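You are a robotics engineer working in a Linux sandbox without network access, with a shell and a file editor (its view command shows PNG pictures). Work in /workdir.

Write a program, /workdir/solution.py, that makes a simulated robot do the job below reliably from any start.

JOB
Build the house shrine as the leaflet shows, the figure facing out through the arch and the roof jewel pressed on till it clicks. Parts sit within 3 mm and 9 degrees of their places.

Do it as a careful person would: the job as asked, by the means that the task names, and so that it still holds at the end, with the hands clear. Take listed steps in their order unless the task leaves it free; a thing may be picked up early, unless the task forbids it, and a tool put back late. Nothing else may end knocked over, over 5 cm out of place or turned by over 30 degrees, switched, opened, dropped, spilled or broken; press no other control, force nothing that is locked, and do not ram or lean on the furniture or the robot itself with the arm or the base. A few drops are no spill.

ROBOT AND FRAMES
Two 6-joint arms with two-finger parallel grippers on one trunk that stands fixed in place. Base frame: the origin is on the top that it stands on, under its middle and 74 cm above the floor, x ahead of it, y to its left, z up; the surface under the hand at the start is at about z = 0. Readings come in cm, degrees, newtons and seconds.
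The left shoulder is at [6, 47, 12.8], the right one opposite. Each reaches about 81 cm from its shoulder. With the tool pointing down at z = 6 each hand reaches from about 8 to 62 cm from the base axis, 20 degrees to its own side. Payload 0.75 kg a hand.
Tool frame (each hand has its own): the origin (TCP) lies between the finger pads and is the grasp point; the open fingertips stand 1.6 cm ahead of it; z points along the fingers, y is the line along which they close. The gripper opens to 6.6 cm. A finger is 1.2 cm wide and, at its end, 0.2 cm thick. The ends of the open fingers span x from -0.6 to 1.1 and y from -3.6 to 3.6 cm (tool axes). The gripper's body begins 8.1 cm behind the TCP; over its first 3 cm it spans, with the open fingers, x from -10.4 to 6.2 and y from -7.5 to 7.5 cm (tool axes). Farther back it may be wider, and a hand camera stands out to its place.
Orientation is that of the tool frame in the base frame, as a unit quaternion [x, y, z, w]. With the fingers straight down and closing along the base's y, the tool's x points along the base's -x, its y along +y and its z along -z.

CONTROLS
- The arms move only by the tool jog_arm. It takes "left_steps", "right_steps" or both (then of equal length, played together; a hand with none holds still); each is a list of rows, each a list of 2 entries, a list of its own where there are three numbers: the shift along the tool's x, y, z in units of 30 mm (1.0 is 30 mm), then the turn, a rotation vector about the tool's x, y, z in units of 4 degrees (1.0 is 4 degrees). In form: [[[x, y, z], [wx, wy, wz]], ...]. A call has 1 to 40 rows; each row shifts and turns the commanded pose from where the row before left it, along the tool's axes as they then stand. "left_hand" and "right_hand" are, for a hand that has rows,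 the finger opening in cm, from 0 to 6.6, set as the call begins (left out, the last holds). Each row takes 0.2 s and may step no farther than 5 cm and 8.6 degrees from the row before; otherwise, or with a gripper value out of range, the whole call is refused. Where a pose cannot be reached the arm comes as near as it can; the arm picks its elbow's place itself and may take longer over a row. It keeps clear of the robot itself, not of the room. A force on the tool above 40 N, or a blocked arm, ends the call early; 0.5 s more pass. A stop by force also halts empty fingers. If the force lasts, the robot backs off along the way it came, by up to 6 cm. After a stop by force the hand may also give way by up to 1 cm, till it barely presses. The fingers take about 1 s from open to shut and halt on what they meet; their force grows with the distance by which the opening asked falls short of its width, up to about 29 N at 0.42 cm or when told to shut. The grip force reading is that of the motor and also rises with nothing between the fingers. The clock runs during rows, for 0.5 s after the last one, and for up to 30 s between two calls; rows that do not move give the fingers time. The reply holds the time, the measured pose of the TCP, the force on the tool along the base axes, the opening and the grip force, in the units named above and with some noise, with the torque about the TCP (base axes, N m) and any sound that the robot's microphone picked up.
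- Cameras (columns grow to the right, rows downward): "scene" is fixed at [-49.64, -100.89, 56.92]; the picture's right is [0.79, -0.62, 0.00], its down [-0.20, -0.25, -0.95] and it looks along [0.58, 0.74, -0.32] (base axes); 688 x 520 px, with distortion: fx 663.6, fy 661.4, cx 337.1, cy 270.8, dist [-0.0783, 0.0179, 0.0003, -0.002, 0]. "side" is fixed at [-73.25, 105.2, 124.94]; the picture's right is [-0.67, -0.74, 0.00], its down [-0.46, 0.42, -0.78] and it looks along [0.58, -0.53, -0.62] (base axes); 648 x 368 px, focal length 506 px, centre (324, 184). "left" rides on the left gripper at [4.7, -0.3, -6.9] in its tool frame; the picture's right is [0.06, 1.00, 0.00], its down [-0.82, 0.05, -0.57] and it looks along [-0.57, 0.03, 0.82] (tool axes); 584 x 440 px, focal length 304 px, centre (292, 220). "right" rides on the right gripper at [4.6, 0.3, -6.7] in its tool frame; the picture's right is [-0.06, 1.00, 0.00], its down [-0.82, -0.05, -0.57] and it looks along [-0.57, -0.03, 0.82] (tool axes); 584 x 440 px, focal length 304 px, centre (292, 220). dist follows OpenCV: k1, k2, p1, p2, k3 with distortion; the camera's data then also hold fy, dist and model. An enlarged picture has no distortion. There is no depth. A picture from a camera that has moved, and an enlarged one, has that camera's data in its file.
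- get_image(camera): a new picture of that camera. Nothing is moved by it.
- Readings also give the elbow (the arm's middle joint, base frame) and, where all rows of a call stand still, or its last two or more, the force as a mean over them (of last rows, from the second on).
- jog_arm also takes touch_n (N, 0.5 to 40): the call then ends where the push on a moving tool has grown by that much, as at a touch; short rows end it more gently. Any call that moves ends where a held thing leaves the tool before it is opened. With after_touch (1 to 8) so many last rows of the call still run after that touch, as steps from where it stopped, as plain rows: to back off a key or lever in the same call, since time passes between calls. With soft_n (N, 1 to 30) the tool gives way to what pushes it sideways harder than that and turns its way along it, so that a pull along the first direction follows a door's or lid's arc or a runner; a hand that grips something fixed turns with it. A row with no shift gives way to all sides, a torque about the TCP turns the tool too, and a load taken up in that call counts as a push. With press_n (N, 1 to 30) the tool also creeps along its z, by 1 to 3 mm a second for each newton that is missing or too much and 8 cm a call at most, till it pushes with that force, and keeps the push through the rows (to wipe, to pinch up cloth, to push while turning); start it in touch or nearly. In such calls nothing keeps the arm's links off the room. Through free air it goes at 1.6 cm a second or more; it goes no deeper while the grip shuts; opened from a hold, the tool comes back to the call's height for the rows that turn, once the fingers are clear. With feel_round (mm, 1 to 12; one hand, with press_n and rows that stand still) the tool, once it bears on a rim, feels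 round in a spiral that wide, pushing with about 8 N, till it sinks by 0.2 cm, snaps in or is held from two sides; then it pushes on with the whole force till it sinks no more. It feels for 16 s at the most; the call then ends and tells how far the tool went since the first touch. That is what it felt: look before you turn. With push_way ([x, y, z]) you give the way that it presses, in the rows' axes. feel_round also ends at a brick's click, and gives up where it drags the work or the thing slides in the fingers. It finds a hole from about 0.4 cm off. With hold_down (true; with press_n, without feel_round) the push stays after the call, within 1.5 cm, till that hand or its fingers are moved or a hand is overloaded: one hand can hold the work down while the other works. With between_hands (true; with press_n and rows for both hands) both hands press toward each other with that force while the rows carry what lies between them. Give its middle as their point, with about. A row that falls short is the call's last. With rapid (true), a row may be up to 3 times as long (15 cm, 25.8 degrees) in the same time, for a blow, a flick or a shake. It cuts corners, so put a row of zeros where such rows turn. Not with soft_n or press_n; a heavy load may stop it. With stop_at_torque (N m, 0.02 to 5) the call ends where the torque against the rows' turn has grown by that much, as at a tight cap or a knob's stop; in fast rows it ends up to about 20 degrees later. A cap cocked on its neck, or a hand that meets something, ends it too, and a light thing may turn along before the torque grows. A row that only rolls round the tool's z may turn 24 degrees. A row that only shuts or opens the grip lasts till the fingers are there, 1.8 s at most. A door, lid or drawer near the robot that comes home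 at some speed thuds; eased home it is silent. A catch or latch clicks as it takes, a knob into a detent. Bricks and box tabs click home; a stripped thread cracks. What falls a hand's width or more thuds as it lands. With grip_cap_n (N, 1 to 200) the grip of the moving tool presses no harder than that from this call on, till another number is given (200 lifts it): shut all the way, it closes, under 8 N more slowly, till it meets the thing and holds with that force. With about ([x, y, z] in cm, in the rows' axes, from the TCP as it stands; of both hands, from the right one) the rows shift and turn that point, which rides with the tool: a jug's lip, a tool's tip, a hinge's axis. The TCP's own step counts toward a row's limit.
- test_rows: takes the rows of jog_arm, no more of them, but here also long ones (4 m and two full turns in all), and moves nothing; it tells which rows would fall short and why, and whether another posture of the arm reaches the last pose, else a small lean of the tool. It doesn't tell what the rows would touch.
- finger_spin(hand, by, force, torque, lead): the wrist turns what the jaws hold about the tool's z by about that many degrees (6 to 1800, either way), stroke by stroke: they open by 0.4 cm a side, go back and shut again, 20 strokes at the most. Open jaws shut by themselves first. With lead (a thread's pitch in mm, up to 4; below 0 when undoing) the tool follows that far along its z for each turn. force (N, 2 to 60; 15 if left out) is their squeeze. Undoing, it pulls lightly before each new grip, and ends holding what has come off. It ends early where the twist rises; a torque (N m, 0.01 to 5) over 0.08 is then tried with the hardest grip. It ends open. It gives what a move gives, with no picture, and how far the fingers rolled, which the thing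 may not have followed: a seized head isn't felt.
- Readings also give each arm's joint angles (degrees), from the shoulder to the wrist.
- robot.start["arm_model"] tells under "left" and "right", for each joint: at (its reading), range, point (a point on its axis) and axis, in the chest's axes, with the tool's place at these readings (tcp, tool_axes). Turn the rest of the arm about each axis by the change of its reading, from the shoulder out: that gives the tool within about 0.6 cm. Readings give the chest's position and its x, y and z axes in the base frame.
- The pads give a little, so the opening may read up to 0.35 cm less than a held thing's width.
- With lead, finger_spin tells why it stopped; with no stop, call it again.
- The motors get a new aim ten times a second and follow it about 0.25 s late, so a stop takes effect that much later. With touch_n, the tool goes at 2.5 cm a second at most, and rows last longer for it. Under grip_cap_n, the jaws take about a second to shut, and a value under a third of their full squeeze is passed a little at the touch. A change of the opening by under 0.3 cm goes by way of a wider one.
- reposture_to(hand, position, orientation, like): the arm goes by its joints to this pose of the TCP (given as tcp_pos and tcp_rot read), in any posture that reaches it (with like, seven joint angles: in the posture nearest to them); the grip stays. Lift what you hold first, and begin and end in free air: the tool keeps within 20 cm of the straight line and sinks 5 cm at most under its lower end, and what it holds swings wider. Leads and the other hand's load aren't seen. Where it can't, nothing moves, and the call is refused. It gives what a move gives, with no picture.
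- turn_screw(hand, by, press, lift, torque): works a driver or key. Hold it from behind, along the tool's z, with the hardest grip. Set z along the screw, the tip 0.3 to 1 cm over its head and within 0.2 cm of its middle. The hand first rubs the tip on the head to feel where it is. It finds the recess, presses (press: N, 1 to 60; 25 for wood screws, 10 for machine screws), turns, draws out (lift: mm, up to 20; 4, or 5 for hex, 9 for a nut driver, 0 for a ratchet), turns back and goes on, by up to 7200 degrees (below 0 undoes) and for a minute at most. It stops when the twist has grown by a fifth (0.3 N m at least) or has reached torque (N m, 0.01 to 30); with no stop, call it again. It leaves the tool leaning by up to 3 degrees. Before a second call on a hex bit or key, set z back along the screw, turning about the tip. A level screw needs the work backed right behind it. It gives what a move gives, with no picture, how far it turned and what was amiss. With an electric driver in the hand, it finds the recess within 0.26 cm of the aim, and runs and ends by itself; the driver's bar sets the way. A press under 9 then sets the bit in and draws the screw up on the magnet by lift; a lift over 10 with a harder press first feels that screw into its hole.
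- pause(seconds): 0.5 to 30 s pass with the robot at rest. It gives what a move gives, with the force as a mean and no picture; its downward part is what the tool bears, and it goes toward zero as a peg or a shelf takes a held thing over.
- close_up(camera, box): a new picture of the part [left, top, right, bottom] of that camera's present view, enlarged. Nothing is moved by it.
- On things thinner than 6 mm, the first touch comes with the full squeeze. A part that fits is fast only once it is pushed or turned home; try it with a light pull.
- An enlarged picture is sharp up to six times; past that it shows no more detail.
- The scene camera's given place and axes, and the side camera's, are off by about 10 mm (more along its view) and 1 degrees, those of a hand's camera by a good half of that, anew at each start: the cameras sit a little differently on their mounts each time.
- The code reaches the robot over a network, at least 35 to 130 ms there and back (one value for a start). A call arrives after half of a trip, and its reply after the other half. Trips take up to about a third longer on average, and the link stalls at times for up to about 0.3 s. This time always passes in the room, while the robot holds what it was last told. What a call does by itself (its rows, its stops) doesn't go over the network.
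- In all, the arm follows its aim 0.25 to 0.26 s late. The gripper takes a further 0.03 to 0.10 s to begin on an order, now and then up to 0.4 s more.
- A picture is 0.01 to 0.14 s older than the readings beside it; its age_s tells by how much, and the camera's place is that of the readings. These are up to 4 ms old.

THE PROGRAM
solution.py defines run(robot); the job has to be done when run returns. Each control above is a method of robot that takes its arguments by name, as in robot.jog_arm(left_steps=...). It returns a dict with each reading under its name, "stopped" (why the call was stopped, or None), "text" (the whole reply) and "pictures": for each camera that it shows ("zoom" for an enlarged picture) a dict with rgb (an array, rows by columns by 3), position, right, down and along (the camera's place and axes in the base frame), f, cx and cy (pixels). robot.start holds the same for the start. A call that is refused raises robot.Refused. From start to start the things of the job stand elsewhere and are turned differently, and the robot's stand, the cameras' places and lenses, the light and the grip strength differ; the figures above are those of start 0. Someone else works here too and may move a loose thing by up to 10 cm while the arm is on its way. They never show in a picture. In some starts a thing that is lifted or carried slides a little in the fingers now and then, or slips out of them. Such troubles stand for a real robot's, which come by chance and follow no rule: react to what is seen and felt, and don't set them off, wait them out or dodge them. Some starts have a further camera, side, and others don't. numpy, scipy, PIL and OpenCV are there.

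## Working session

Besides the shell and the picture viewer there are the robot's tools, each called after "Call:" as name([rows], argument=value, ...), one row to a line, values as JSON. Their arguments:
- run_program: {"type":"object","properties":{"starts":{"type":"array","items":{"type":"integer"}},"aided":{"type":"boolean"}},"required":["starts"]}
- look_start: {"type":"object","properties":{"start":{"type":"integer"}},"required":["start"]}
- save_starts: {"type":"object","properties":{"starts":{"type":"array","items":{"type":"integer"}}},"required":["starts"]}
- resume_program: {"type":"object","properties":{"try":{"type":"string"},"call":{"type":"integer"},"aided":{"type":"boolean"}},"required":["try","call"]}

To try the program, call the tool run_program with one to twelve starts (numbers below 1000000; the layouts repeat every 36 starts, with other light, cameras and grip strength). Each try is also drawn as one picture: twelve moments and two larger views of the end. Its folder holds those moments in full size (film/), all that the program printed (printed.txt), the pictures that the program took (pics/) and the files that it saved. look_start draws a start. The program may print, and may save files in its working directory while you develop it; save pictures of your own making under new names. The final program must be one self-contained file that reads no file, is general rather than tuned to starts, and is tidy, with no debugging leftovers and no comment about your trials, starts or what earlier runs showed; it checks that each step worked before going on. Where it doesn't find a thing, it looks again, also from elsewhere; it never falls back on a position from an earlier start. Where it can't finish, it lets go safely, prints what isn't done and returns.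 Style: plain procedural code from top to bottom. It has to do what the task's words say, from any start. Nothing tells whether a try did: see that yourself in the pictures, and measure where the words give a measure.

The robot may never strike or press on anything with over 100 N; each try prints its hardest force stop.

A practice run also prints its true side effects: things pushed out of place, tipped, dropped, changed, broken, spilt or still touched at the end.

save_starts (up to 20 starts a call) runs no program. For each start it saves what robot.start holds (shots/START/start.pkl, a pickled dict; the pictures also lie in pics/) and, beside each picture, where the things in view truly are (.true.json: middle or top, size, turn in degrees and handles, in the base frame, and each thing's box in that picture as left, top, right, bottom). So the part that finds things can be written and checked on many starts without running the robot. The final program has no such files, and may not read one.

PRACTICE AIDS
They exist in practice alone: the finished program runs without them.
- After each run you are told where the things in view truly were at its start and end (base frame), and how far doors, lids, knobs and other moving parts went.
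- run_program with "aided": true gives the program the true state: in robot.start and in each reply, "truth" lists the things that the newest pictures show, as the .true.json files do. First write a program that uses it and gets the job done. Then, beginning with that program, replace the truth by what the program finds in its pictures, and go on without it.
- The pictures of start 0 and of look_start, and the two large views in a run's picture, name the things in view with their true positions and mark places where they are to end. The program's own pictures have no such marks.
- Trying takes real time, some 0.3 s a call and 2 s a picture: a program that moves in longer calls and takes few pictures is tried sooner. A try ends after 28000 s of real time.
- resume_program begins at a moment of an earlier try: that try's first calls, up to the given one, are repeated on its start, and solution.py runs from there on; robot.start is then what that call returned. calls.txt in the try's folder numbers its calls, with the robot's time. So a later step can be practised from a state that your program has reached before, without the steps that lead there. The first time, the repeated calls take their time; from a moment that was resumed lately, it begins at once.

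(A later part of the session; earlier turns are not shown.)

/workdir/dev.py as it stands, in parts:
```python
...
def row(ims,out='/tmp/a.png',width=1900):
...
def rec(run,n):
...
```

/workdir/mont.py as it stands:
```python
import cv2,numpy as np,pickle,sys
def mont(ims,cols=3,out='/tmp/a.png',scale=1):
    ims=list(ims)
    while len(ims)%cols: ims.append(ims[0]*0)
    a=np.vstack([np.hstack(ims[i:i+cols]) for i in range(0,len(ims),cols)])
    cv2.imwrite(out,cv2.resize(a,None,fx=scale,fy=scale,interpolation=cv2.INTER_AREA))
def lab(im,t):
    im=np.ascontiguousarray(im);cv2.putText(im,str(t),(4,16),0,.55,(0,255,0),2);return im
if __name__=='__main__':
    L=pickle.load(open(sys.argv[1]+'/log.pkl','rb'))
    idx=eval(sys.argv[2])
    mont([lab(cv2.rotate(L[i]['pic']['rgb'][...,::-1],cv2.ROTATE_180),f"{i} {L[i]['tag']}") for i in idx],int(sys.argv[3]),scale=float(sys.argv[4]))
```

```bash
cd /workdir; for s in 3025 3027 3028 3030; do echo "#### $s"; grep -v "sink\|poise\|CHECKP\|^  File\|^    \S\|^  *[~^]\|^$\|gauge\|>>\|examined base\|Traceback\|During\|^Trouble\|practice" runs/035_start$s/trace.txt | sed -n '/=====/,$p' | sed 's/  */ /g' | cut -c1-140 | awk '!/peak/' | head -75; done
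```

```text
#### 3025
 325.1 #189 ===== lotus
 334.3 #193 sight 17 lotus right True share 0.86 suits 0.65 [-0.07 -0.03 -0.02 0.01 -0. 0.33]
 342.3 #198 grasped lotus right gap 4.3 26.5 tilt 12
 351.2 #202 DROPPED lotus [41.24 -6.07 2.39]
 368.3 #213 tumbled 18 lotus 7 3 [([42.5, -5.4, -0.0], 9), ([42.8, -5.1, 0.0], 22), ([42.6, -5.7, 0.9], 50)]
 377.5 #219 examined lotus [42.37 -5.23 -0.13] -3.8 2 share 0.93 suits 0.58
 377.5 #219 settled lotus [42.37 -5.23 -0.13] 0 lotus
 397.9 #229 sight 21 lotus right True share 0.82 suits 0.69 [-0.08 0.01 -0.02 -0.01 0.02 0.25]
 407.1 #235 grasped lotus right gap 4.28 27.5 tilt 12
 449.6 #266 ===== figure
 459.4 #272 sight 26 figure right True share 0.71 suits 0.60 [-0.01 0.1 -0.03 -0.08 -0.08 0.26]
 467.4 #277 grasped figure right gap 2.49 27.0 tilt 13
 473.7 #280 DROPPED figure [ 35.13 -32.05 3.85]
 492.9 #291 tumbled 27 figure 7 3 [([35.8, -32.7, -0.3], 13), ([33.9, -33.8, -0.2], 18), ([36.3, -35.2, 0.2], 41)]
 507.6 #300 examined figure [ 34.97 -32.21 -0.23] 34.2 3 share 0.77 suits 0.45
 507.6 #300 settled figure [ 34.97 -32.21 -0.23] 0 figure
 531.1 #310 sight 30 figure right True share 0.60 suits 0.54 [-0.05 -0.05 -0.02 -0.09 -0.07 0.09]
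 540.7 #316 grasped figure right gap 2.34 27.3 tilt 12
 585.1 #345 ===== post 1
 596.9 #351 sight 35 post 1 left True share 0.85 suits 0.71 [ 0.03 -0.15 0.03 -0.1 -0.01 -0.11]
 604.8 #356 grasped post 1 left gap 1.74 26.7 tilt 1
 608.7 #359 !! ['heard: thud']
 613.1 #360 DROPPED post 1 [27.51 36.69 5.18]
 628.6 #371 tumbled 36 post 1 7 3 [([32.5, 51.0, 1.6], 91), ([27.5, 37.9, 1.5], 89), ([25.8, 33.1, 1.5], 90)]
 642.2 #377 examined post 1 [27.69 37.94 0.93] 71.8 2 share 0.88 suits 0.73
 642.2 #377 settled post 1 [27.69 37.94 0.93] 90 post 1
 666.6 #389 sight 39 post 1 left True share 0.96 suits 0.65 [-0.01 -0.01 0.01 -0.03 -0.03 -0.12]
 674.7 #394 grasped post 1 left gap 1.71 26.8 tilt 41
 721.4 #425 ===== post 2
 731.3 #431 sight 44 post 2 left True share 0.79 suits 0.73 [-0.04 0.05 -0.01 -0.06 -0.16 -0.27]
 740.6 #437 grasped post 2 left gap 1.74 27.0 tilt 24
 746.9 #440 DROPPED post 2 [24.31 31.21 5.44]
 762.4 #451 tumbled 45 post 2 7 3 [([24.5, 31.2, 0.5], 2), ([24.3, 30.8, -1.1], 2), ([24.5, 31.4, 2.3], 3)]
 772.2 #457 examined post 2 [24.29 31.37 0.85] -108.5 2 share 0.98 suits 0.68
 772.2 #457 settled post 2 [24.29 31.37 0.85] 0 holder
 793.3 #469 sight 48 post 2 left True share 0.79 suits 0.75 [ 0.03 0.02 -0.02 -0.01 0.04 0.36]
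 804.0 #476 grasped post 2 left gap 1.72 27.1 tilt 24
 849.1 #507 ===== bowl
 859.9 #513 sight 53 bowl right True share 0.89 suits 0.45 [-0.03 -0.02 -0.04 -0. 0.04 0. ]
 867.9 #518 grasped bowl right gap 3.87 26.5 tilt 0
 876.6 #522 DROPPED bowl [ 16.54 -32.21 4.3 ]
 893.1 #533 tumbled 54 bowl 7 3 [([20.8, -35.0, 2.8], 131), ([22.9, -35.2, 1.0], 49), ([23.4, -35.8, -0.3], 4)]
 904.9 #539 examined bowl [ 23.3 -34.99 -0.03] -36.2 2 share 0.24 suits 0.24
 913.8 #545 examined bowl [ 22.06 -36.13 -1.38] -95.9 2 share 0.31 suits 0.31
 923.4 #551 examined bowl [ 21.93 -36.36 -1.32] -96.1 2 share 0.41 suits 0.30
 939.7 #560 tumbled 57 bowl 14 6 [([22.2, -33.5, 3.1], 136), ([22.7, -35.3, 1.0], 44), ([23.1, -36.7, 0.4], 54)]
 953.1 #566 examined bowl [ 22.4 -34.49 2.01] 62.6 2 share 0.45 suits 0.31
 961.1 #572 examined bowl [ 22.51 -34.09 2.03] 61.1 2 share 0.33 suits 0.28
 969.5 #578 examined bowl [ 22.95 -36.66 -0.66] -48.7 2 share 0.28 suits 0.27
 992.0 #593 tumbled 60 bowl 30 11 [([24.2, -34.2, 3.0], 137), ([22.6, -35.3, 1.0], 43), ([-0.8, -19.9, 0.4], 5)]
1001.8 #599 examined bowl [ 23.71 -35.29 2.19] 47.4 2 share 0.45 suits 0.34
1010.3 #605 examined bowl [ 23.38 -35.22 2.2 ] 49.0 2 share 0.42 suits 0.32
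1019.1 #611 examined bowl [ -0.79 -20.08 2.07] -38.3 2 share 0.05 suits 0.00
1037.6 #623 examined bowl [ 23.34 -35.98 -0.04] -0.0 2 share 0.22 suits 0.22
1046.5 #629 examined bowl [ 23.49 -35.98 -0.05] -0.0 2 share 0.16 suits 0.20
1057.4 #635 examined bowl [ 23.48 -35.04 0.01] -0.0 2 share 0.24 suits 0.13
1109.7 #665 examined bowl [67.85 22.26 0.03] 0.0 2 share 0.04 suits 0.08
1160.3 #695 examined bowl [ 48.01 -55.08 -0. ] -0.0 2 share 0.08 suits 0.08
1196.8 #716 examined bowl [ 1.79 -36.79 0.03] 0.0 2 share 0.13 suits 0.01
1217.9 #728 examined bowl [ 35.04 -54.37 0.02] 0.0 2 share 0.19 suits 0.10
1237.1 #737 examined bowl [ 22.23 -36.82 -0.01] -0.0 2 share 0.19 suits 0.17
1248.4 #743 examined bowl [71.38 54.85 -0. ] 0.0 2 share 0.14 suits 0.08
1248.4 #743 not found: bowl
1248.4 #743 gone
1248.4 #743 gone
<run_path>.Trouble: the bowl is not in its seat
1259.4 #747 The shrine is built, and the jewel has clicked.
#### 3027
 319.8 #196 ===== halo
 330.5 #202 sight 17 halo right True share 0.72 suits 0.72 [-0.02 0.02 0.03 -0.07 0.03 0.2 ]
 338.6 #207 grasped halo right gap 0.37 28.5 tilt 0
 344.7 #210 DROPPED halo [ 40.39 -31.17 4.83]
 361.1 #221 tumbled 18 halo 7 3 [([31.6, -27.5, 0.1], 34), ([30.4, -26.4, 2.6], 63), ([39.9, -29.4, 7.8], 117)]
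 372.4 #227 examined halo [ 40.63 -32.59 -0.13] -44.0 2 share 0.13 suits 0.49
 385.2 #234 examined halo [ 36. -26.82 9.37] 112.3 2 share 0.10 suits 0.11
 403.5 #243 tumbled 21 halo 14 6 [([46.8, -21.9, 2.0], 58), ([40.5, -29.0, 7.9], 122), ([34.3, -24.3, 7.6], 108)]
 415.4 #249 examined halo [ 36.58 -31.35 0.61] -49.5 2 share 0.15 suits 0.44
 426.9 #255 examined halo [ 35.9 -25.68 9.32] -64.7 2 share 0.12 suits 0.10
 464.9 #277 tumbled 24 halo 30 13 [([47.4, -24.0, 0.8], 52), ([39.9, -28.7, 7.7], 128), ([39.7, -31.1, 9.1], 126)]
 476.5 #283 examined halo [ 39.61 -32.7 0.31] 11.3 2 share 0.22 suits 0.23
 489.8 #289 examined halo [ 40.21 -24.59 8.24] -175.9 2 share 0.26 suits 0.18
 489.8 #289 not found: halo
 489.8 #289 gone
 489.8 #289 gone
<run_path>.Trouble: the halo is not in its seat
 489.8 #289 ===== post 1
 499.5 #295 sight 27 post 1 left True share 0.89 suits 0.63 [-0.01 -0.03 0.01 -0.05 0.01 -0.02]
 508.8 #301 grasped post 1 left gap 1.72 29.1 tilt 0
 516.7 #305 DROPPED post 1 [14.8 31.95 5.28]
 533.2 #316 tumbled 28 post 1 7 3 [([14.7, 31.5, 0.6], 3), ([14.8, 30.5, -1.3], 12), ([14.4, 31.3, 2.3], 4)]
 543.8 #322 examined post 1 [14.91 32.07 1.89] -161.4 2 share 0.97 suits 0.54
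 543.8 #322 settled post 1 [14.91 32.07 1.89] 0 post 1
 566.8 #334 sight 31 post 1 left True share 0.96 suits 0.72 [-0.07 -0.16 0.02 0.1 0.15 0.69]
 574.9 #339 grasped post 1 left gap 1.73 29.5 tilt 0
 617.8 #369 ===== post 2
 627.9 #375 sight 36 post 2 left True share 0.81 suits 0.63 [-0.12 0.13 0. -0.07 0.16 -0.03]
 637.5 #381 grasped post 2 left gap 1.75 29.0 tilt 25
 645.9 #385 DROPPED post 2 [15.85 22.07 5.58]
 662.3 #396 tumbled 37 post 2 7 3 [([8.2, 21.4, 1.6], 73), ([6.2, 34.6, 5.7], 107), ([11.3, 15.8, 1.3], 86)]
 675.5 #402 examined post 2 [ 3.19 33.04 0.79] -156.0 2 share 0.82 suits 0.43
 675.5 #402 settled post 2 [ 3.19 33.04 0.79] 90 post 2
 704.0 #414 sight 40 post 2 right True share 0.95 suits 0.74 [ 0.09 -0.11 0.02 -0.05 -0.01 0.08]
 715.3 #421 grasped post 2 right gap 1.69 28.7 tilt 40
 762.5 #452 ===== plain
 773.0 #458 sight 45 plain right True share 0.50 suits 0.40 [-0.06 -0.09 -0.04 -0.16 0.09 -0.59]
 783.7 #465 grasped plain right gap 0.39 28.9 tilt 24
 791.4 #469 DROPPED plain [ 40.13 -26.46 5.05]
 808.3 #480 tumbled 46 plain 7 3 [([46.1, -18.3, 3.0], 72), ([47.7, -29.4, 6.6], 108), ([40.8, -33.0, 0.5], 26)]
 818.9 #486 examined plain [ 45.9 -28.53 5.17] -74.3 2 share 0.31 suits 0.12
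 825.0 #492 examined plain [ 45.63 -28.63 5. ] -79.0 2 share 0.48 suits 0.43
 832.8 #498 examined plain [ 45.25 -17.82 2.04] 80.1 2 share 0.32 suits 0.27
 842.1 #504 examined plain [ 45.11 -17.57 1.99] 80.7 2 share 0.11 suits 0.04
 856.8 #513 tumbled 49 plain 14 6 [([32.4, -30.3, 3.1], 42), ([30.5, -33.8, 2.4], 33), ([29.2, -33.9, 3.9], 33)]
 867.9 #519 examined plain [ 29.22 -34.56 3.17] 57.7 2 share 0.09 suits 0.06
 876.2 #525 examined plain [ 30.75 -32.83 3.86] 55.3 2 share 0.12 suits 0.05
 907.5 #546 tumbled 52 plain 30 13 [([37.1, -55.2, 8.1], 63), ([30.5, -47.0, 13.4], 117), ([38.7, -57.3, 7.4], 69)]
 919.3 #552 examined plain [ 38.97 -56.93 7.4 ] -112.2 2 share 0.06 suits 0.02
 928.6 #558 examined plain [ 39.27 -59.28 7.33] -115.9 2 share 0.12 suits 0.03
 928.6 #558 not found: plain
 928.6 #558 gone
 928.6 #558 gone
<run_path>.Trouble: the plain is not in its seat
 928.6 #558 ===== candlestick 1
 936.3 #562 sight 55 candlestick 1 right True share 0.94 suits 0.60 [ 0.11 -0.13 0.02 -0.14 0.02 0.02]
 950.6 #572 grasped candlestick 1 right gap 0.85 28.3 tilt 23
 956.8 #575 DROPPED candlestick 1 [47.6 -3.42 2.61]
 973.9 #586 tumbled 56 candlestick 1 7 3 [([53.2, -3.2, 0.9], 90), ([46.8, -3.4, 0.9], 90), ([48.4, -3.2, 1.0], 92)]
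 983.7 #592 examined candlestick 1 [48.5 -3.39 1.2 ] 59.1 2 share 0.78 suits 0.37
 983.7 #592 settled candlestick 1 [48.5 -3.39 1.2 ] 94 candlestick 1
 992.1 #598 no grip on the candlestick 1 is within reach
1004.1 #604 no grip on the candlestick 1 is within reach
1016.9 #610 no grip on the candlestick 1 is within reach
<run_path>.Trouble: the candlestick 1 is not in its seat
1023.1 #612 The shrine is built, and the jewel has clicked.
#### 3028
 370.4 #216 ===== lotus
 382.3 #222 sight 19 lotus left True share 0.89 suits 0.69 [ 0.05 -0. -0.04 0.04 0.02 0.07]
 391.2 #228 grasped lotus left gap 4.27 29.4 tilt 13
 399.7 #232 DROPPED lotus [14.52 9.64 4.57]
 416.7 #243 tumbled 20 lotus 7 3 [([14.7, 6.3, 0.4], 2), ([14.9, 6.7, 0.6], 27)]
 426.3 #249 examined lotus [14.55 6.42 0.02] -130.1 2 share 0.91 suits 0.63
 426.3 #249 settled lotus [14.55 6.42 0.02] 0 lotus
 446.7 #261 sight 23 lotus left True share 0.90 suits 0.67 [ 0.03 0.04 -0. 0. -0.01 0.43]
 454.7 #266 grasped lotus left gap 4.27 29.1 tilt 11
 504.1 #295 ===== figure
 514.7 #301 sight 28 figure right True share 0.74 suits 0.47 [-0.04 0.02 -0.01 -0.09 -0.01 -0.09]
 522.7 #306 grasped figure right gap 2.94 28.9 tilt 12
 532.8 #310 DROPPED figure [ 54.96 -15.69 1.84]
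 550.8 #321 tumbled 29 figure 7 3 [([55.4, -15.2, 2.0], 94), ([50.9, -21.1, 1.5], 86), ([49.8, -21.4, 3.6], 117)]
 566.6 #330 examined figure [ 55.06 -15.79 1.28] -49.0 3 share 0.86 suits 0.46
 566.6 #330 settled figure [ 55.06 -15.79 1.28] 91 figure
 594.8 #340 sight 32 figure right True share 0.70 suits 0.49 [ 0.01 0.06 0.02 -0. 0.01 -0.33]
 617.8 #356 tumbled 33 figure 7 3 [([55.2, -15.7, 1.5], 87), ([50.2, -21.1, 1.8], 93), ([50.5, -19.7, 3.5], 117)]
 637.3 #365 examined figure [ 55.09 -15.82 1.23] -48.6 3 share 0.88 suits 0.40
 637.3 #365 settled figure [ 55.09 -15.82 1.23] 91 figure
 649.9 #369 sight 35 figure right True share 0.74 suits 0.51 [ 0.02 0.14 0.04 -0.01 0. -0.17]
 674.6 #384 tumbled 36 figure 7 3 [([55.1, -15.7, 1.4], 90), ([50.3, -21.4, 1.4], 90), ([56.3, -14.7, 1.3], 86)]
 692.5 #393 examined figure [ 55.05 -15.87 1.23] -45.8 3 share 0.85 suits 0.55
 692.5 #393 settled figure [ 55.05 -15.87 1.23] 91 figure
 708.5 #397 sight 38 figure right True share 0.71 suits 0.48 [ 0.03 0.22 0.02 0.02 -0.02 -0.35]
 733.4 #413 tumbled 39 figure 7 3 [([54.4, -15.5, 2.2], 97), ([50.6, -21.7, 1.2], 83), ([50.6, -18.8, 3.8], 120)]
 747.6 #422 examined figure [ 55.01 -15.7 1.22] -43.8 3 share 0.88 suits 0.55
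 747.6 #422 settled figure [ 55.01 -15.7 1.22] 91 figure
 759.7 #426 sight 41 figure right True share 0.80 suits 0.50 [ 0.13 0.04 0.02 0.01 0.01 -0.57]
 785.0 #441 tumbled 42 figure 7 3 [([55.2, -15.6, 1.7], 94), ([50.5, -21.4, 1.2], 86), ([49.5, -20.3, 2.4], 103)]
 801.1 #450 examined figure [ 55. -15.82 1.26] -45.3 3 share 0.81 suits 0.53
 801.1 #450 settled figure [ 55. -15.82 1.26] 90 figure
 815.0 #454 sight 44 figure right True share 0.71 suits 0.52 [ 0.07 0.13 0.03 0.01 0. -0.23]
 842.2 #472 tumbled 45 figure 7 3 [([54.8, -15.7, 1.6], 93), ([50.4, -21.7, 1.2], 87), ([56.2, -14.9, 1.0], 82)]
 856.2 #481 examined figure [ 55. -15.8 1.24] -48.0 3 share 0.88 suits 0.50
 856.2 #481 settled figure [ 55. -15.8 1.24] 91 figure
 856.2 #481 the figure could not be grasped
 884.3 #492 sight 48 figure right True share 0.75 suits 0.53 [ 0.08 0.12 0.03 -0.01 0.01 -0.36]
 906.2 #508 tumbled 49 figure 7 3 [([54.9, -15.9, 1.4], 86), ([50.1, -21.5, 1.9], 94), ([56.1, -14.9, 1.9], 93)]
 924.3 #517 examined figure [ 55.13 -15.8 1.22] -47.6 3 share 0.86 suits 0.51
 924.3 #517 settled figure [ 55.13 -15.8 1.22] 91 figure
 940.1 #521 sight 51 figure right True share 0.77 suits 0.52 [-0.04 0.17 0.04 0.01 -0.01 0.12]
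 965.1 #537 tumbled 52 figure 7 3 [([49.9, -21.1, 2.0], 98), ([55.5, -16.3, 1.0], 82), ([51.4, -22.1, 1.5], 88)]
 981.1 #546 examined figure [ 54.98 -15.75 1.24] -44.2 3 share 0.88 suits 0.52
 981.1 #546 settled figure [ 54.98 -15.75 1.24] 90 figure
 994.0 #550 sight 54 figure right True share 0.70 suits 0.45 [ 0.08 0.03 0.03 0.01 -0.02 -0.25]
1021.4 #568 tumbled 55 figure 7 3 [([55.0, -15.6, 1.7], 92), ([50.3, -21.3, 1.4], 88), ([49.2, -19.9, 2.2], 100)]
1038.3 #577 examined figure [ 55.03 -15.8 1.16] -44.2 3 share 0.82 suits 0.57
1038.3 #577 settled figure [ 55.03 -15.8 1.16] 90 figure
1052.4 #581 sight 57 figure right True share 0.65 suits 0.55 [ 0.09 0.28 0.01 0.02 -0.02 0.39]
1073.9 #596 tumbled 58 figure 7 3 [([55.4, -15.8, 1.1], 85), ([50.2, -21.0, 1.8], 95), ([50.3, -18.7, 4.2], 124)]
1092.8 #605 examined figure [ 55.03 -15.78 1.27] -47.7 3 share 0.82 suits 0.50
1092.8 #605 settled figure [ 55.03 -15.78 1.27] 91 figure
1104.1 #609 sight 60 figure right True share 0.82 suits 0.46 [ 0.01 0.06 0.02 -0.03 0.01 -0.18]
1128.3 #625 tumbled 61 figure 7 3 [([54.9, -15.7, 2.1], 99), ([50.2, -21.4, 1.0], 81), ([54.8, -16.0, 0.3], 71)]
1143.8 #634 examined figure [ 55.01 -15.81 1.22] -47.7 3 share 0.86 suits 0.53
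1143.8 #634 settled figure [ 55.01 -15.81 1.22] 91 figure
1143.8 #634 the figure could not be grasped
1172.9 #645 sight 64 figure right True share 0.80 suits 0.49 [ 0.07 0.15 0.04 -0.01 0.01 -0.41]
1196.7 #660 tumbled 65 figure 7 3 [([55.4, -15.8, 2.2], 96), ([50.2, -21.1, 1.4], 84), ([51.7, -22.0, 0.5], 75)]
1211.0 #669 examined figure [ 55. -15.79 1.21] -45.7 3 share 0.85 suits 0.45
1211.0 #669 settled figure [ 55. -15.79 1.21] 90 figure
1224.1 #673 sight 67 figure right True share 0.73 suits 0.51 [ 0.06 0.2 0.03 0.02 -0.02 0.3 ]
1250.3 #689 tumbled 68 figure 7 3 [([54.8, -15.5, 1.8], 96), ([50.7, -21.6, 1.0], 84), ([49.1, -20.4, 1.1], 87)]
1266.2 #698 examined figure [ 55.01 -15.84 1.25] -49.0 3 share 0.89 suits 0.48
1266.2 #698 settled figure [ 55.01 -15.84 1.25] 91 figure
1278.2 #702 sight 70 figure right True share 0.77 suits 0.42 [ 0.08 0.15 0.03 -0.01 -0. -0.52]
1304.6 #718 tumbled 71 figure 7 3 [([54.6, -15.7, 2.0], 95), ([50.5, -21.8, 1.3], 85), ([49.5, -20.2, 1.7], 94)]
1321.5 #727 examined figure [ 55.05 -15.81 1.2 ] -45.1 3 share 0.85 suits 0.51
1321.5 #727 settled figure [ 55.05 -15.81 1.2 ] 91 figure
1337.2 #731 sight 73 figure right True share 0.68 suits 0.56 [ 0.06 0.27 0.02 0. -0.01 0.33]
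1360.4 #746 tumbled 74 figure 7 3 [([55.3, -15.8, 1.4], 87), ([50.1, -21.0, 1.8], 93), ([50.1, -18.4, 4.1], 119)]
1375.9 #755 examined figure [ 55.1 -15.72 1.2 ] -47.5 3 share 0.78 suits 0.56
1375.9 #755 settled figure [ 55.1 -15.72 1.2 ] 90 figure
1386.9 #759 sight 76 figure right True share 0.72 suits 0.49 [ 0.01 0.06 0.05 0.01 -0.01 0.08]
#### 3030
 318.7 #194 ===== halo
 326.7 #198 sight 17 halo right True share 0.64 suits 0.68 [ 0.17 -0.25 0.06 -0.38 -0.12 -0.21]
 334.6 #203 grasped halo right gap 0.37 33.1 tilt 0
 340.7 #206 DROPPED halo [ 33.55 -41.97 5.39]
 357.2 #217 tumbled 18 halo 7 3 [([40.6, -40.7, -0.3], 33), ([39.9, -40.6, 2.6], 37), ([40.0, -36.8, 0.7], 38)]
 366.5 #223 examined halo [ 39.14 -40.51 -0.93] 93.1 2 share 0.21 suits 0.09
 373.3 #229 examined halo [ 42.67 -39.66 -0.02] -112.9 2 share 0.19 suits 0.16
 386.6 #238 tumbled 21 halo 14 6 [([41.5, -37.6, 0.8], 53), ([34.2, -42.8, 7.6], 127), ([43.5, -37.3, 0.3], 54)]
 400.1 #244 examined halo [ 43.41 -37.41 0.44] -86.4 2 share 0.17 suits 0.22
 409.8 #250 examined halo [ 34.89 -41.65 6.29] -37.5 2 share 0.13 suits 0.18
 436.0 #268 tumbled 24 halo 30 12 [([43.6, -37.0, 0.0], 55), ([35.3, -40.7, 6.5], 125), ([40.7, -35.8, 0.4], 57)]
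 453.1 #275 examined halo [ 38.56 -42.29 2.34] 173.9 2 share 0.96 suits 0.78
 453.1 #275 settled halo [ 38.56 -42.29 2.34] 102 halo
 460.4 #281 no grip on the halo is within reach
 469.9 #287 no grip on the halo is within reach
 480.4 #293 no grip on the halo is within reach
<run_path>.Trouble: the halo is not in its seat
 480.4 #293 ===== post 1
 494.5 #299 sight 29 post 1 left True share 0.84 suits 0.73 [ 0.04 0.04 0.02 -0.04 0.02 -0.12]
 504.0 #305 grasped post 1 left gap 1.72 33.1 tilt 12
 511.8 #309 DROPPED post 1 [28.15 19.3 5.09]
 528.9 #320 tumbled 30 post 1 7 3 [([27.7, 19.8, 1.9], 4), ([28.1, 19.6, 0.0], 0), ([28.7, 19.6, 3.4], 4)]
 539.4 #326 examined post 1 [28.19 19.32 1.77] 81.5 2 share 0.93 suits 0.71
 539.4 #326 settled post 1 [28.19 19.32 1.77] 0 post 1
 556.5 #338 sight 33 post 1 left True share 0.94 suits 0.61 [-0.1 -0.01 0.07 -0.2 0.06 0.15]
 564.4 #343 grasped post 1 left gap 1.7 32.8 tilt 12
 612.4 #375 ===== post 2
 626.4 #381 sight 38 post 2 left True share 0.82 suits 0.75 [-0. 0.03 0.01 0.02 -0.05 0.04]
 635.4 #387 grasped post 2 left gap 1.7 32.9 tilt 24
 643.6 #391 DROPPED post 2 [29.92 24.11 6.12]
 658.4 #402 tumbled 39 post 2 7 3 [([26.2, 10.5, 0.9], 86), ([35.2, 21.2, 1.9], 94), ([36.3, 22.3, 3.2], 99)]
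 671.8 #408 examined post 2 [35.55 21.42 0.81] -40.8 2 share 0.91 suits 0.62
 671.8 #408 settled post 2 [35.55 21.42 0.81] 90 post 2
 681.5 #414 no grip on the post 2 is within reach
 688.7 #420 no grip on the post 2 is within reach
 697.4 #426 no grip on the post 2 is within reach
<run_path>.Trouble: the post 2 is not in its seat
 697.4 #426 ===== candlestick 1
 707.6 #432 sight 44 candlestick 1 right True share 0.91 suits 0.59 [ 0.02 0.12 0.03 -0.12 -0.04 -0.01]
 715.5 #437 grasped candlestick 1 right gap 0.88 33.0 tilt 0
 725.3 #441 DROPPED candlestick 1 [14.86 -9.62 3.58]
 742.5 #452 tumbled 45 candlestick 1 7 3 [([10.5, -18.6, 0.7], 35), ([14.9, -19.3, 0.8], 87), ([8.9, -17.1, 1.2], 93)]
 755.1 #458 examined candlestick 1 [ 10.5 -18.16 1.13] -88.7 2 share 0.93 suits 0.27
 755.1 #458 settled candlestick 1 [ 10.5 -18.16 1.13] 93 candlestick 1
 772.0 #468 sight 48 candlestick 1 right True share 0.95 suits 0.55 [ 0.05 0.03 0.09 -0.01 -0.03 -0.03]
 792.0 #482 tumbled 49 candlestick 1 7 3 [([14.3, -18.6, 2.9], 120), ([8.9, -17.8, -0.3], 60), ([10.7, -18.6, 0.8], 60)]
 803.0 #488 examined candlestick 1 [ 10.34 -18.15 1.18] 23.6 2 share 0.60 suits 0.39
 803.0 #488 settled candlestick 1 [ 10.34 -18.15 1.18] 94 candlestick 1
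 810.3 #492 sight 51 candlestick 1 right True share 0.95 suits 0.52 [ 0.25 0.03 0.06 -0.03 -0.09 0.25]
 819.8 #498 grasped candlestick 1 right gap 0.83 32.7 tilt 51
 841.9 #510 settled candlestick 1 [ 18.08 -29.21 0. ] 0 candlestick 1
 861.3 #525 examined candlestick 1 [ 18.05 -28.85 -0.01] 0.0 2 share 0.98 suits 0.72
 872.5 #530 sight 53 candlestick 1 right True share 1.00 suits 0.65 [ 0.15 -0.04 0.05 0.04 0.1 -0. ]
 880.5 #535 grasped candlestick 1 right gap 0.85 32.9 tilt 0
 931.2 #567 The shrine is built, and the jewel has clicked.
```

```bash
cd /workdir && for s in 3032 3036 3041 3053; do echo "#### $s"; grep "=====\|DROPPED\|settled\|no grip\|not found\|short\|could not\|out of reach\|!!\|grasped" runs/035_start$s/trace.txt | grep -v "raise\|Trouble" | sed 's/  */ /g' | cut -c1-170 | uniq -f2 | head -60; done
```

```text
#### 3032
 265.3 #158 grasped lotus left gap 4.27 22.4 tilt 0
 288.1 #171 settled lotus [15.02 15.78 0. ] 0 lotus
 304.5 #183 grasped base left gap 1.02 22.0 tilt 18
 322.2 #193 ===== post 1
 348.4 #206 grasped post 1 left gap 1.7 21.8 tilt 0
 356.6 #210 DROPPED post 1 [21.72 34.77 5.23]
 382.6 #227 settled post 1 [21.65 34.83 1.93] 0 post 1
 409.9 #244 grasped post 1 left gap 1.74 22.4 tilt 0
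 454.0 #273 ===== post 2
 471.4 #284 grasped post 2 left gap 1.74 22.0 tilt 25
 479.6 #288 DROPPED post 2 [22.47 25.29 5.04]
 507.5 #305 settled post 2 [21.85 26.87 2.88] 90 post 2
 516.5 #311 no grip on the post 2 is within reach
 536.6 #323 ===== bowl
 554.9 #332 ?? short ["right hand out of reach, approached as far as the arm can: row 1 (row 1: the arm would meet the robot's body; short by 0.5 cm and 1.0 degrees)"] [a
 555.6 #333 ?? short ["right hand out of reach, approached as far as the arm can: row 1 (row 1: the arm would meet the robot's body; short by 0.4 cm and 1.0 degrees)"] [a
 556.4 #334 ?? short ["right hand out of reach, approached as far as the arm can: row 1 (row 1: the arm would meet the robot's body; short by 0.3 cm and 1.0 degrees)"] [a
 585.0 #353 ?? short ["right hand out of reach, approached as far as the arm can: row 3 (row 3: the arm would meet the robot's body; short by 0.4 cm and 1.0 degrees)"] [a
 586.2 #354 ?? short ["right hand out of reach, approached as far as the arm can: row 1 (row 1: the arm would meet the robot's body; short by 0.9 cm and 2.0 degrees)"] [a
 631.5 #383 grasped bowl right gap 3.9 22.4 tilt 0
 641.3 #387 DROPPED bowl [ 19.65 -36.07 3.76]
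 669.8 #404 settled bowl [ 26.03 -34.95 2.91] 179 bowl
 679.3 #410 no grip on the bowl is within reach
 703.6 #422 ===== candlestick 1
 721.2 #431 grasped candlestick 1 right gap 0.88 21.7 tilt 0
 730.5 #435 DROPPED candlestick 1 [ 37.09 -18.29 3.51]
 758.1 #452 settled candlestick 1 [ 38.48 -13.71 1.32] 94 candlestick 1
 821.9 #485 settled candlestick 1 [ 38.47 -13.74 1.36] 94 candlestick 1
 821.9 #485 no grip on the candlestick 1 is within reach
 843.3 #497 ===== candlestick 2
 867.7 #509 grasped candlestick 2 right gap 0.86 21.8 tilt 0
 875.5 #513 DROPPED candlestick 2 [ 23.78 -14.29 3.67]
1234.2 #729 not found: candlestick 2
#### 3036
 252.8 #153 grasped base left gap 0.96 30.6 tilt 12
 271.4 #163 ===== halo
 290.6 #174 grasped halo right gap 0.36 30.8 tilt 12
 296.7 #177 DROPPED halo [ 36.12 -38.8 5.09]
 324.7 #194 settled halo [ 36.25 -38.89 0.73] 1 rack
 349.7 #210 grasped halo right gap 0.35 31.2 tilt 12
 399.6 #244 ===== post 1
 417.1 #255 grasped post 1 left gap 1.74 31.2 tilt 1
 425.1 #259 DROPPED post 1 [17.83 21.09 5.16]
 453.9 #276 settled post 1 [18.02 21.07 1.81] 0 post 1
 487.4 #293 grasped post 1 left gap 1.7 30.8 tilt 0
 533.8 #327 ===== post 2
 555.1 #339 grasped post 2 left gap 1.73 31.2 tilt 24
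 563.3 #343 DROPPED post 2 [23.77 29.43 5.68]
 594.0 #360 settled post 2 [23. 27.06 2.83] 90 post 2
 630.8 #377 grasped post 2 right gap 1.71 31.5 tilt 39
 678.4 #408 ===== plain
 697.8 #419 grasped plain right gap 0.39 31.5 tilt 36
 705.6 #423 DROPPED plain [ 36.74 -34.35 4.32]
 733.4 #440 settled plain [ 36.85 -34.31 0.04] 0 plain
 758.3 #456 grasped plain right gap 0.39 30.8 tilt 36
 825.1 #509 ===== candlestick 1
 846.2 #520 grasped candlestick 1 right gap 0.84 30.5 tilt 0
 852.4 #523 DROPPED candlestick 1 [ 45.65 -14.2 3.62]
 881.7 #540 settled candlestick 1 [ 44.07 -14.47 1.15] 93 candlestick 1
 889.3 #546 no grip on the candlestick 1 is within reach
#### 3041
 259.9 #149 grasped base left gap 0.99 27.6 tilt 12
 276.5 #159 ===== post 1
 300.0 #171 grasped post 1 left gap 1.72 26.8 tilt 0
 308.3 #175 DROPPED post 1 [19.74 32.73 5.26]
 336.1 #192 settled post 1 [19.93 32.13 2.19] 32 post 1
 403.4 #228 settled post 1 [17.52 40.93 0.61] 73 post 1
 403.4 #228 no grip on the post 1 is within reach
 424.3 #240 ===== post 2
 639.3 #366 grasped post 2 left gap 1.75 27.1 tilt 18
 647.9 #370 DROPPED post 2 [19.18 18.42 4.74]
 677.2 #387 settled post 2 [18.45 18.62 0.93] 91 post 2
 712.4 #405 grasped post 2 left gap 1.71 26.9 tilt 26
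 761.6 #436 ===== bowl
 783.9 #447 grasped bowl right gap 3.85 26.4 tilt 0
 793.9 #451 DROPPED bowl [16.02 2.46 1.79]
 824.1 #468 settled bowl [16.24 3.26 -0.1 ] 0 bowl
 864.5 #487 grasped bowl right gap 3.89 26.7 tilt 0
 915.1 #519 ===== candlestick 1
 941.2 #532 grasped candlestick 1 right gap 0.87 27.5 tilt 11
 950.9 #536 DROPPED candlestick 1 [ 36.59 -23.43 4.02]
 989.2 #559 settled candlestick 1 [ 39.31 -23.55 1.12] 93 candlestick 1
1016.2 #574 grasped candlestick 1 right gap 0.89 26.9 tilt 33
1045.5 #588 settled candlestick 1 [ 48.02 -29.03 0. ] 0 candlestick 1
1282.1 #724 settled candlestick 1 [ 46.76 -26.95 1.15] 93 candlestick 1
1303.0 #735 grasped candlestick 1 right gap 0.86 26.9 tilt 33
#### 3053
 302.0 #167 grasped base left gap 0.98 28.7 tilt 1
 319.9 #177 ===== post 1
 341.4 #188 grasped post 1 left gap 1.73 29.1 tilt 1
 349.7 #192 DROPPED post 1 [21.11 37.05 5.07]
 420.8 #230 settled post 1 [21.39 38.12 2.74] 100 post 1
 429.6 #236 no grip on the post 1 is within reach
 447.8 #248 ===== post 2
 465.9 #259 grasped post 2 left gap 1.7 29.0 tilt 1
 474.5 #263 DROPPED post 2 [18.12 28.78 4.98]
 501.0 #280 settled post 2 [17.87 28.89 1.59] 1 post 2
 531.4 #297 grasped post 2 left gap 1.71 28.5 tilt 18
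 582.1 #327 ===== bowl
 602.3 #338 grasped bowl right gap 3.88 29.1 tilt 0
 612.1 #342 DROPPED bowl [ 42.54 -44.9 2.67]
 640.8 #359 settled bowl [ 42.25 -44.78 -0.07] 0 bowl
 670.0 #375 grasped bowl right gap 3.87 28.7 tilt 0
 718.5 #404 ===== candlestick 1
 740.8 #416 grasped candlestick 1 right gap 0.85 28.7 tilt 1
 750.4 #420 DROPPED candlestick 1 [ 21.42 -17.08 4.32]
 778.4 #437 settled candlestick 1 [ 21.31 -17.05 -0. ] 0 candlestick 1
 804.3 #452 grasped candlestick 1 right gap 0.88 28.7 tilt 12
 843.8 #480 ===== candlestick 2
 864.9 #492 grasped candlestick 2 right gap 0.87 28.8 tilt 0
 873.6 #496 DROPPED candlestick 2 [ 17.45 -40.42 4.37]
 903.3 #513 settled candlestick 2 [ 18.09 -39.43 1.22] 94 candlestick 2
 911.7 #519 no grip on the candlestick 2 is within reach
 935.0 #531 ===== lid
 952.9 #540 grasped lid right gap 1.13 28.8 tilt 0
 962.3 #544 DROPPED lid [ 29.56 -37.78 3.22]
 990.0 #561 settled lid [ 27.92 -38.26 -0.04] 0 lid
1020.0 #576 grasped lid right gap 1.1 28.9 tilt 0
```

```bash
cd /workdir && cat > t.py <<'EOF'
from dev import *
def last(run,kind,name):
    return [int(os.path.basename(f)[:3]) for f in sorted(glob.glob(f'runs/{run}/rec/*_{kind}_{name}*'))]
ims=[]
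for run,name,k in (('3025','bowl',0),('3027','halo',0),('3027','plain',0),('3030','halo',0),('3030','post2',-1),('3028','figure',1),('3027','candlestick1',0),('3032','bowl',0),('3032','post2',-1),('3041','post1',-1),('3053','post1',-1),('3036','candlestick1',-1)):
    n=last('035_start'+run,'tumbled',name)[k];R=rec('035_start'+run,n)
    v=R['views'][0];im=v['img'][...,::-1].copy();cv2.putText(im,run+' '+name,(5,20),0,.7,(0,255,0),2);ims.append(cv2.resize(im,None,fx=.8,fy=.8))
row(ims)
EOF
python t.py
```

```text
(no output)
```

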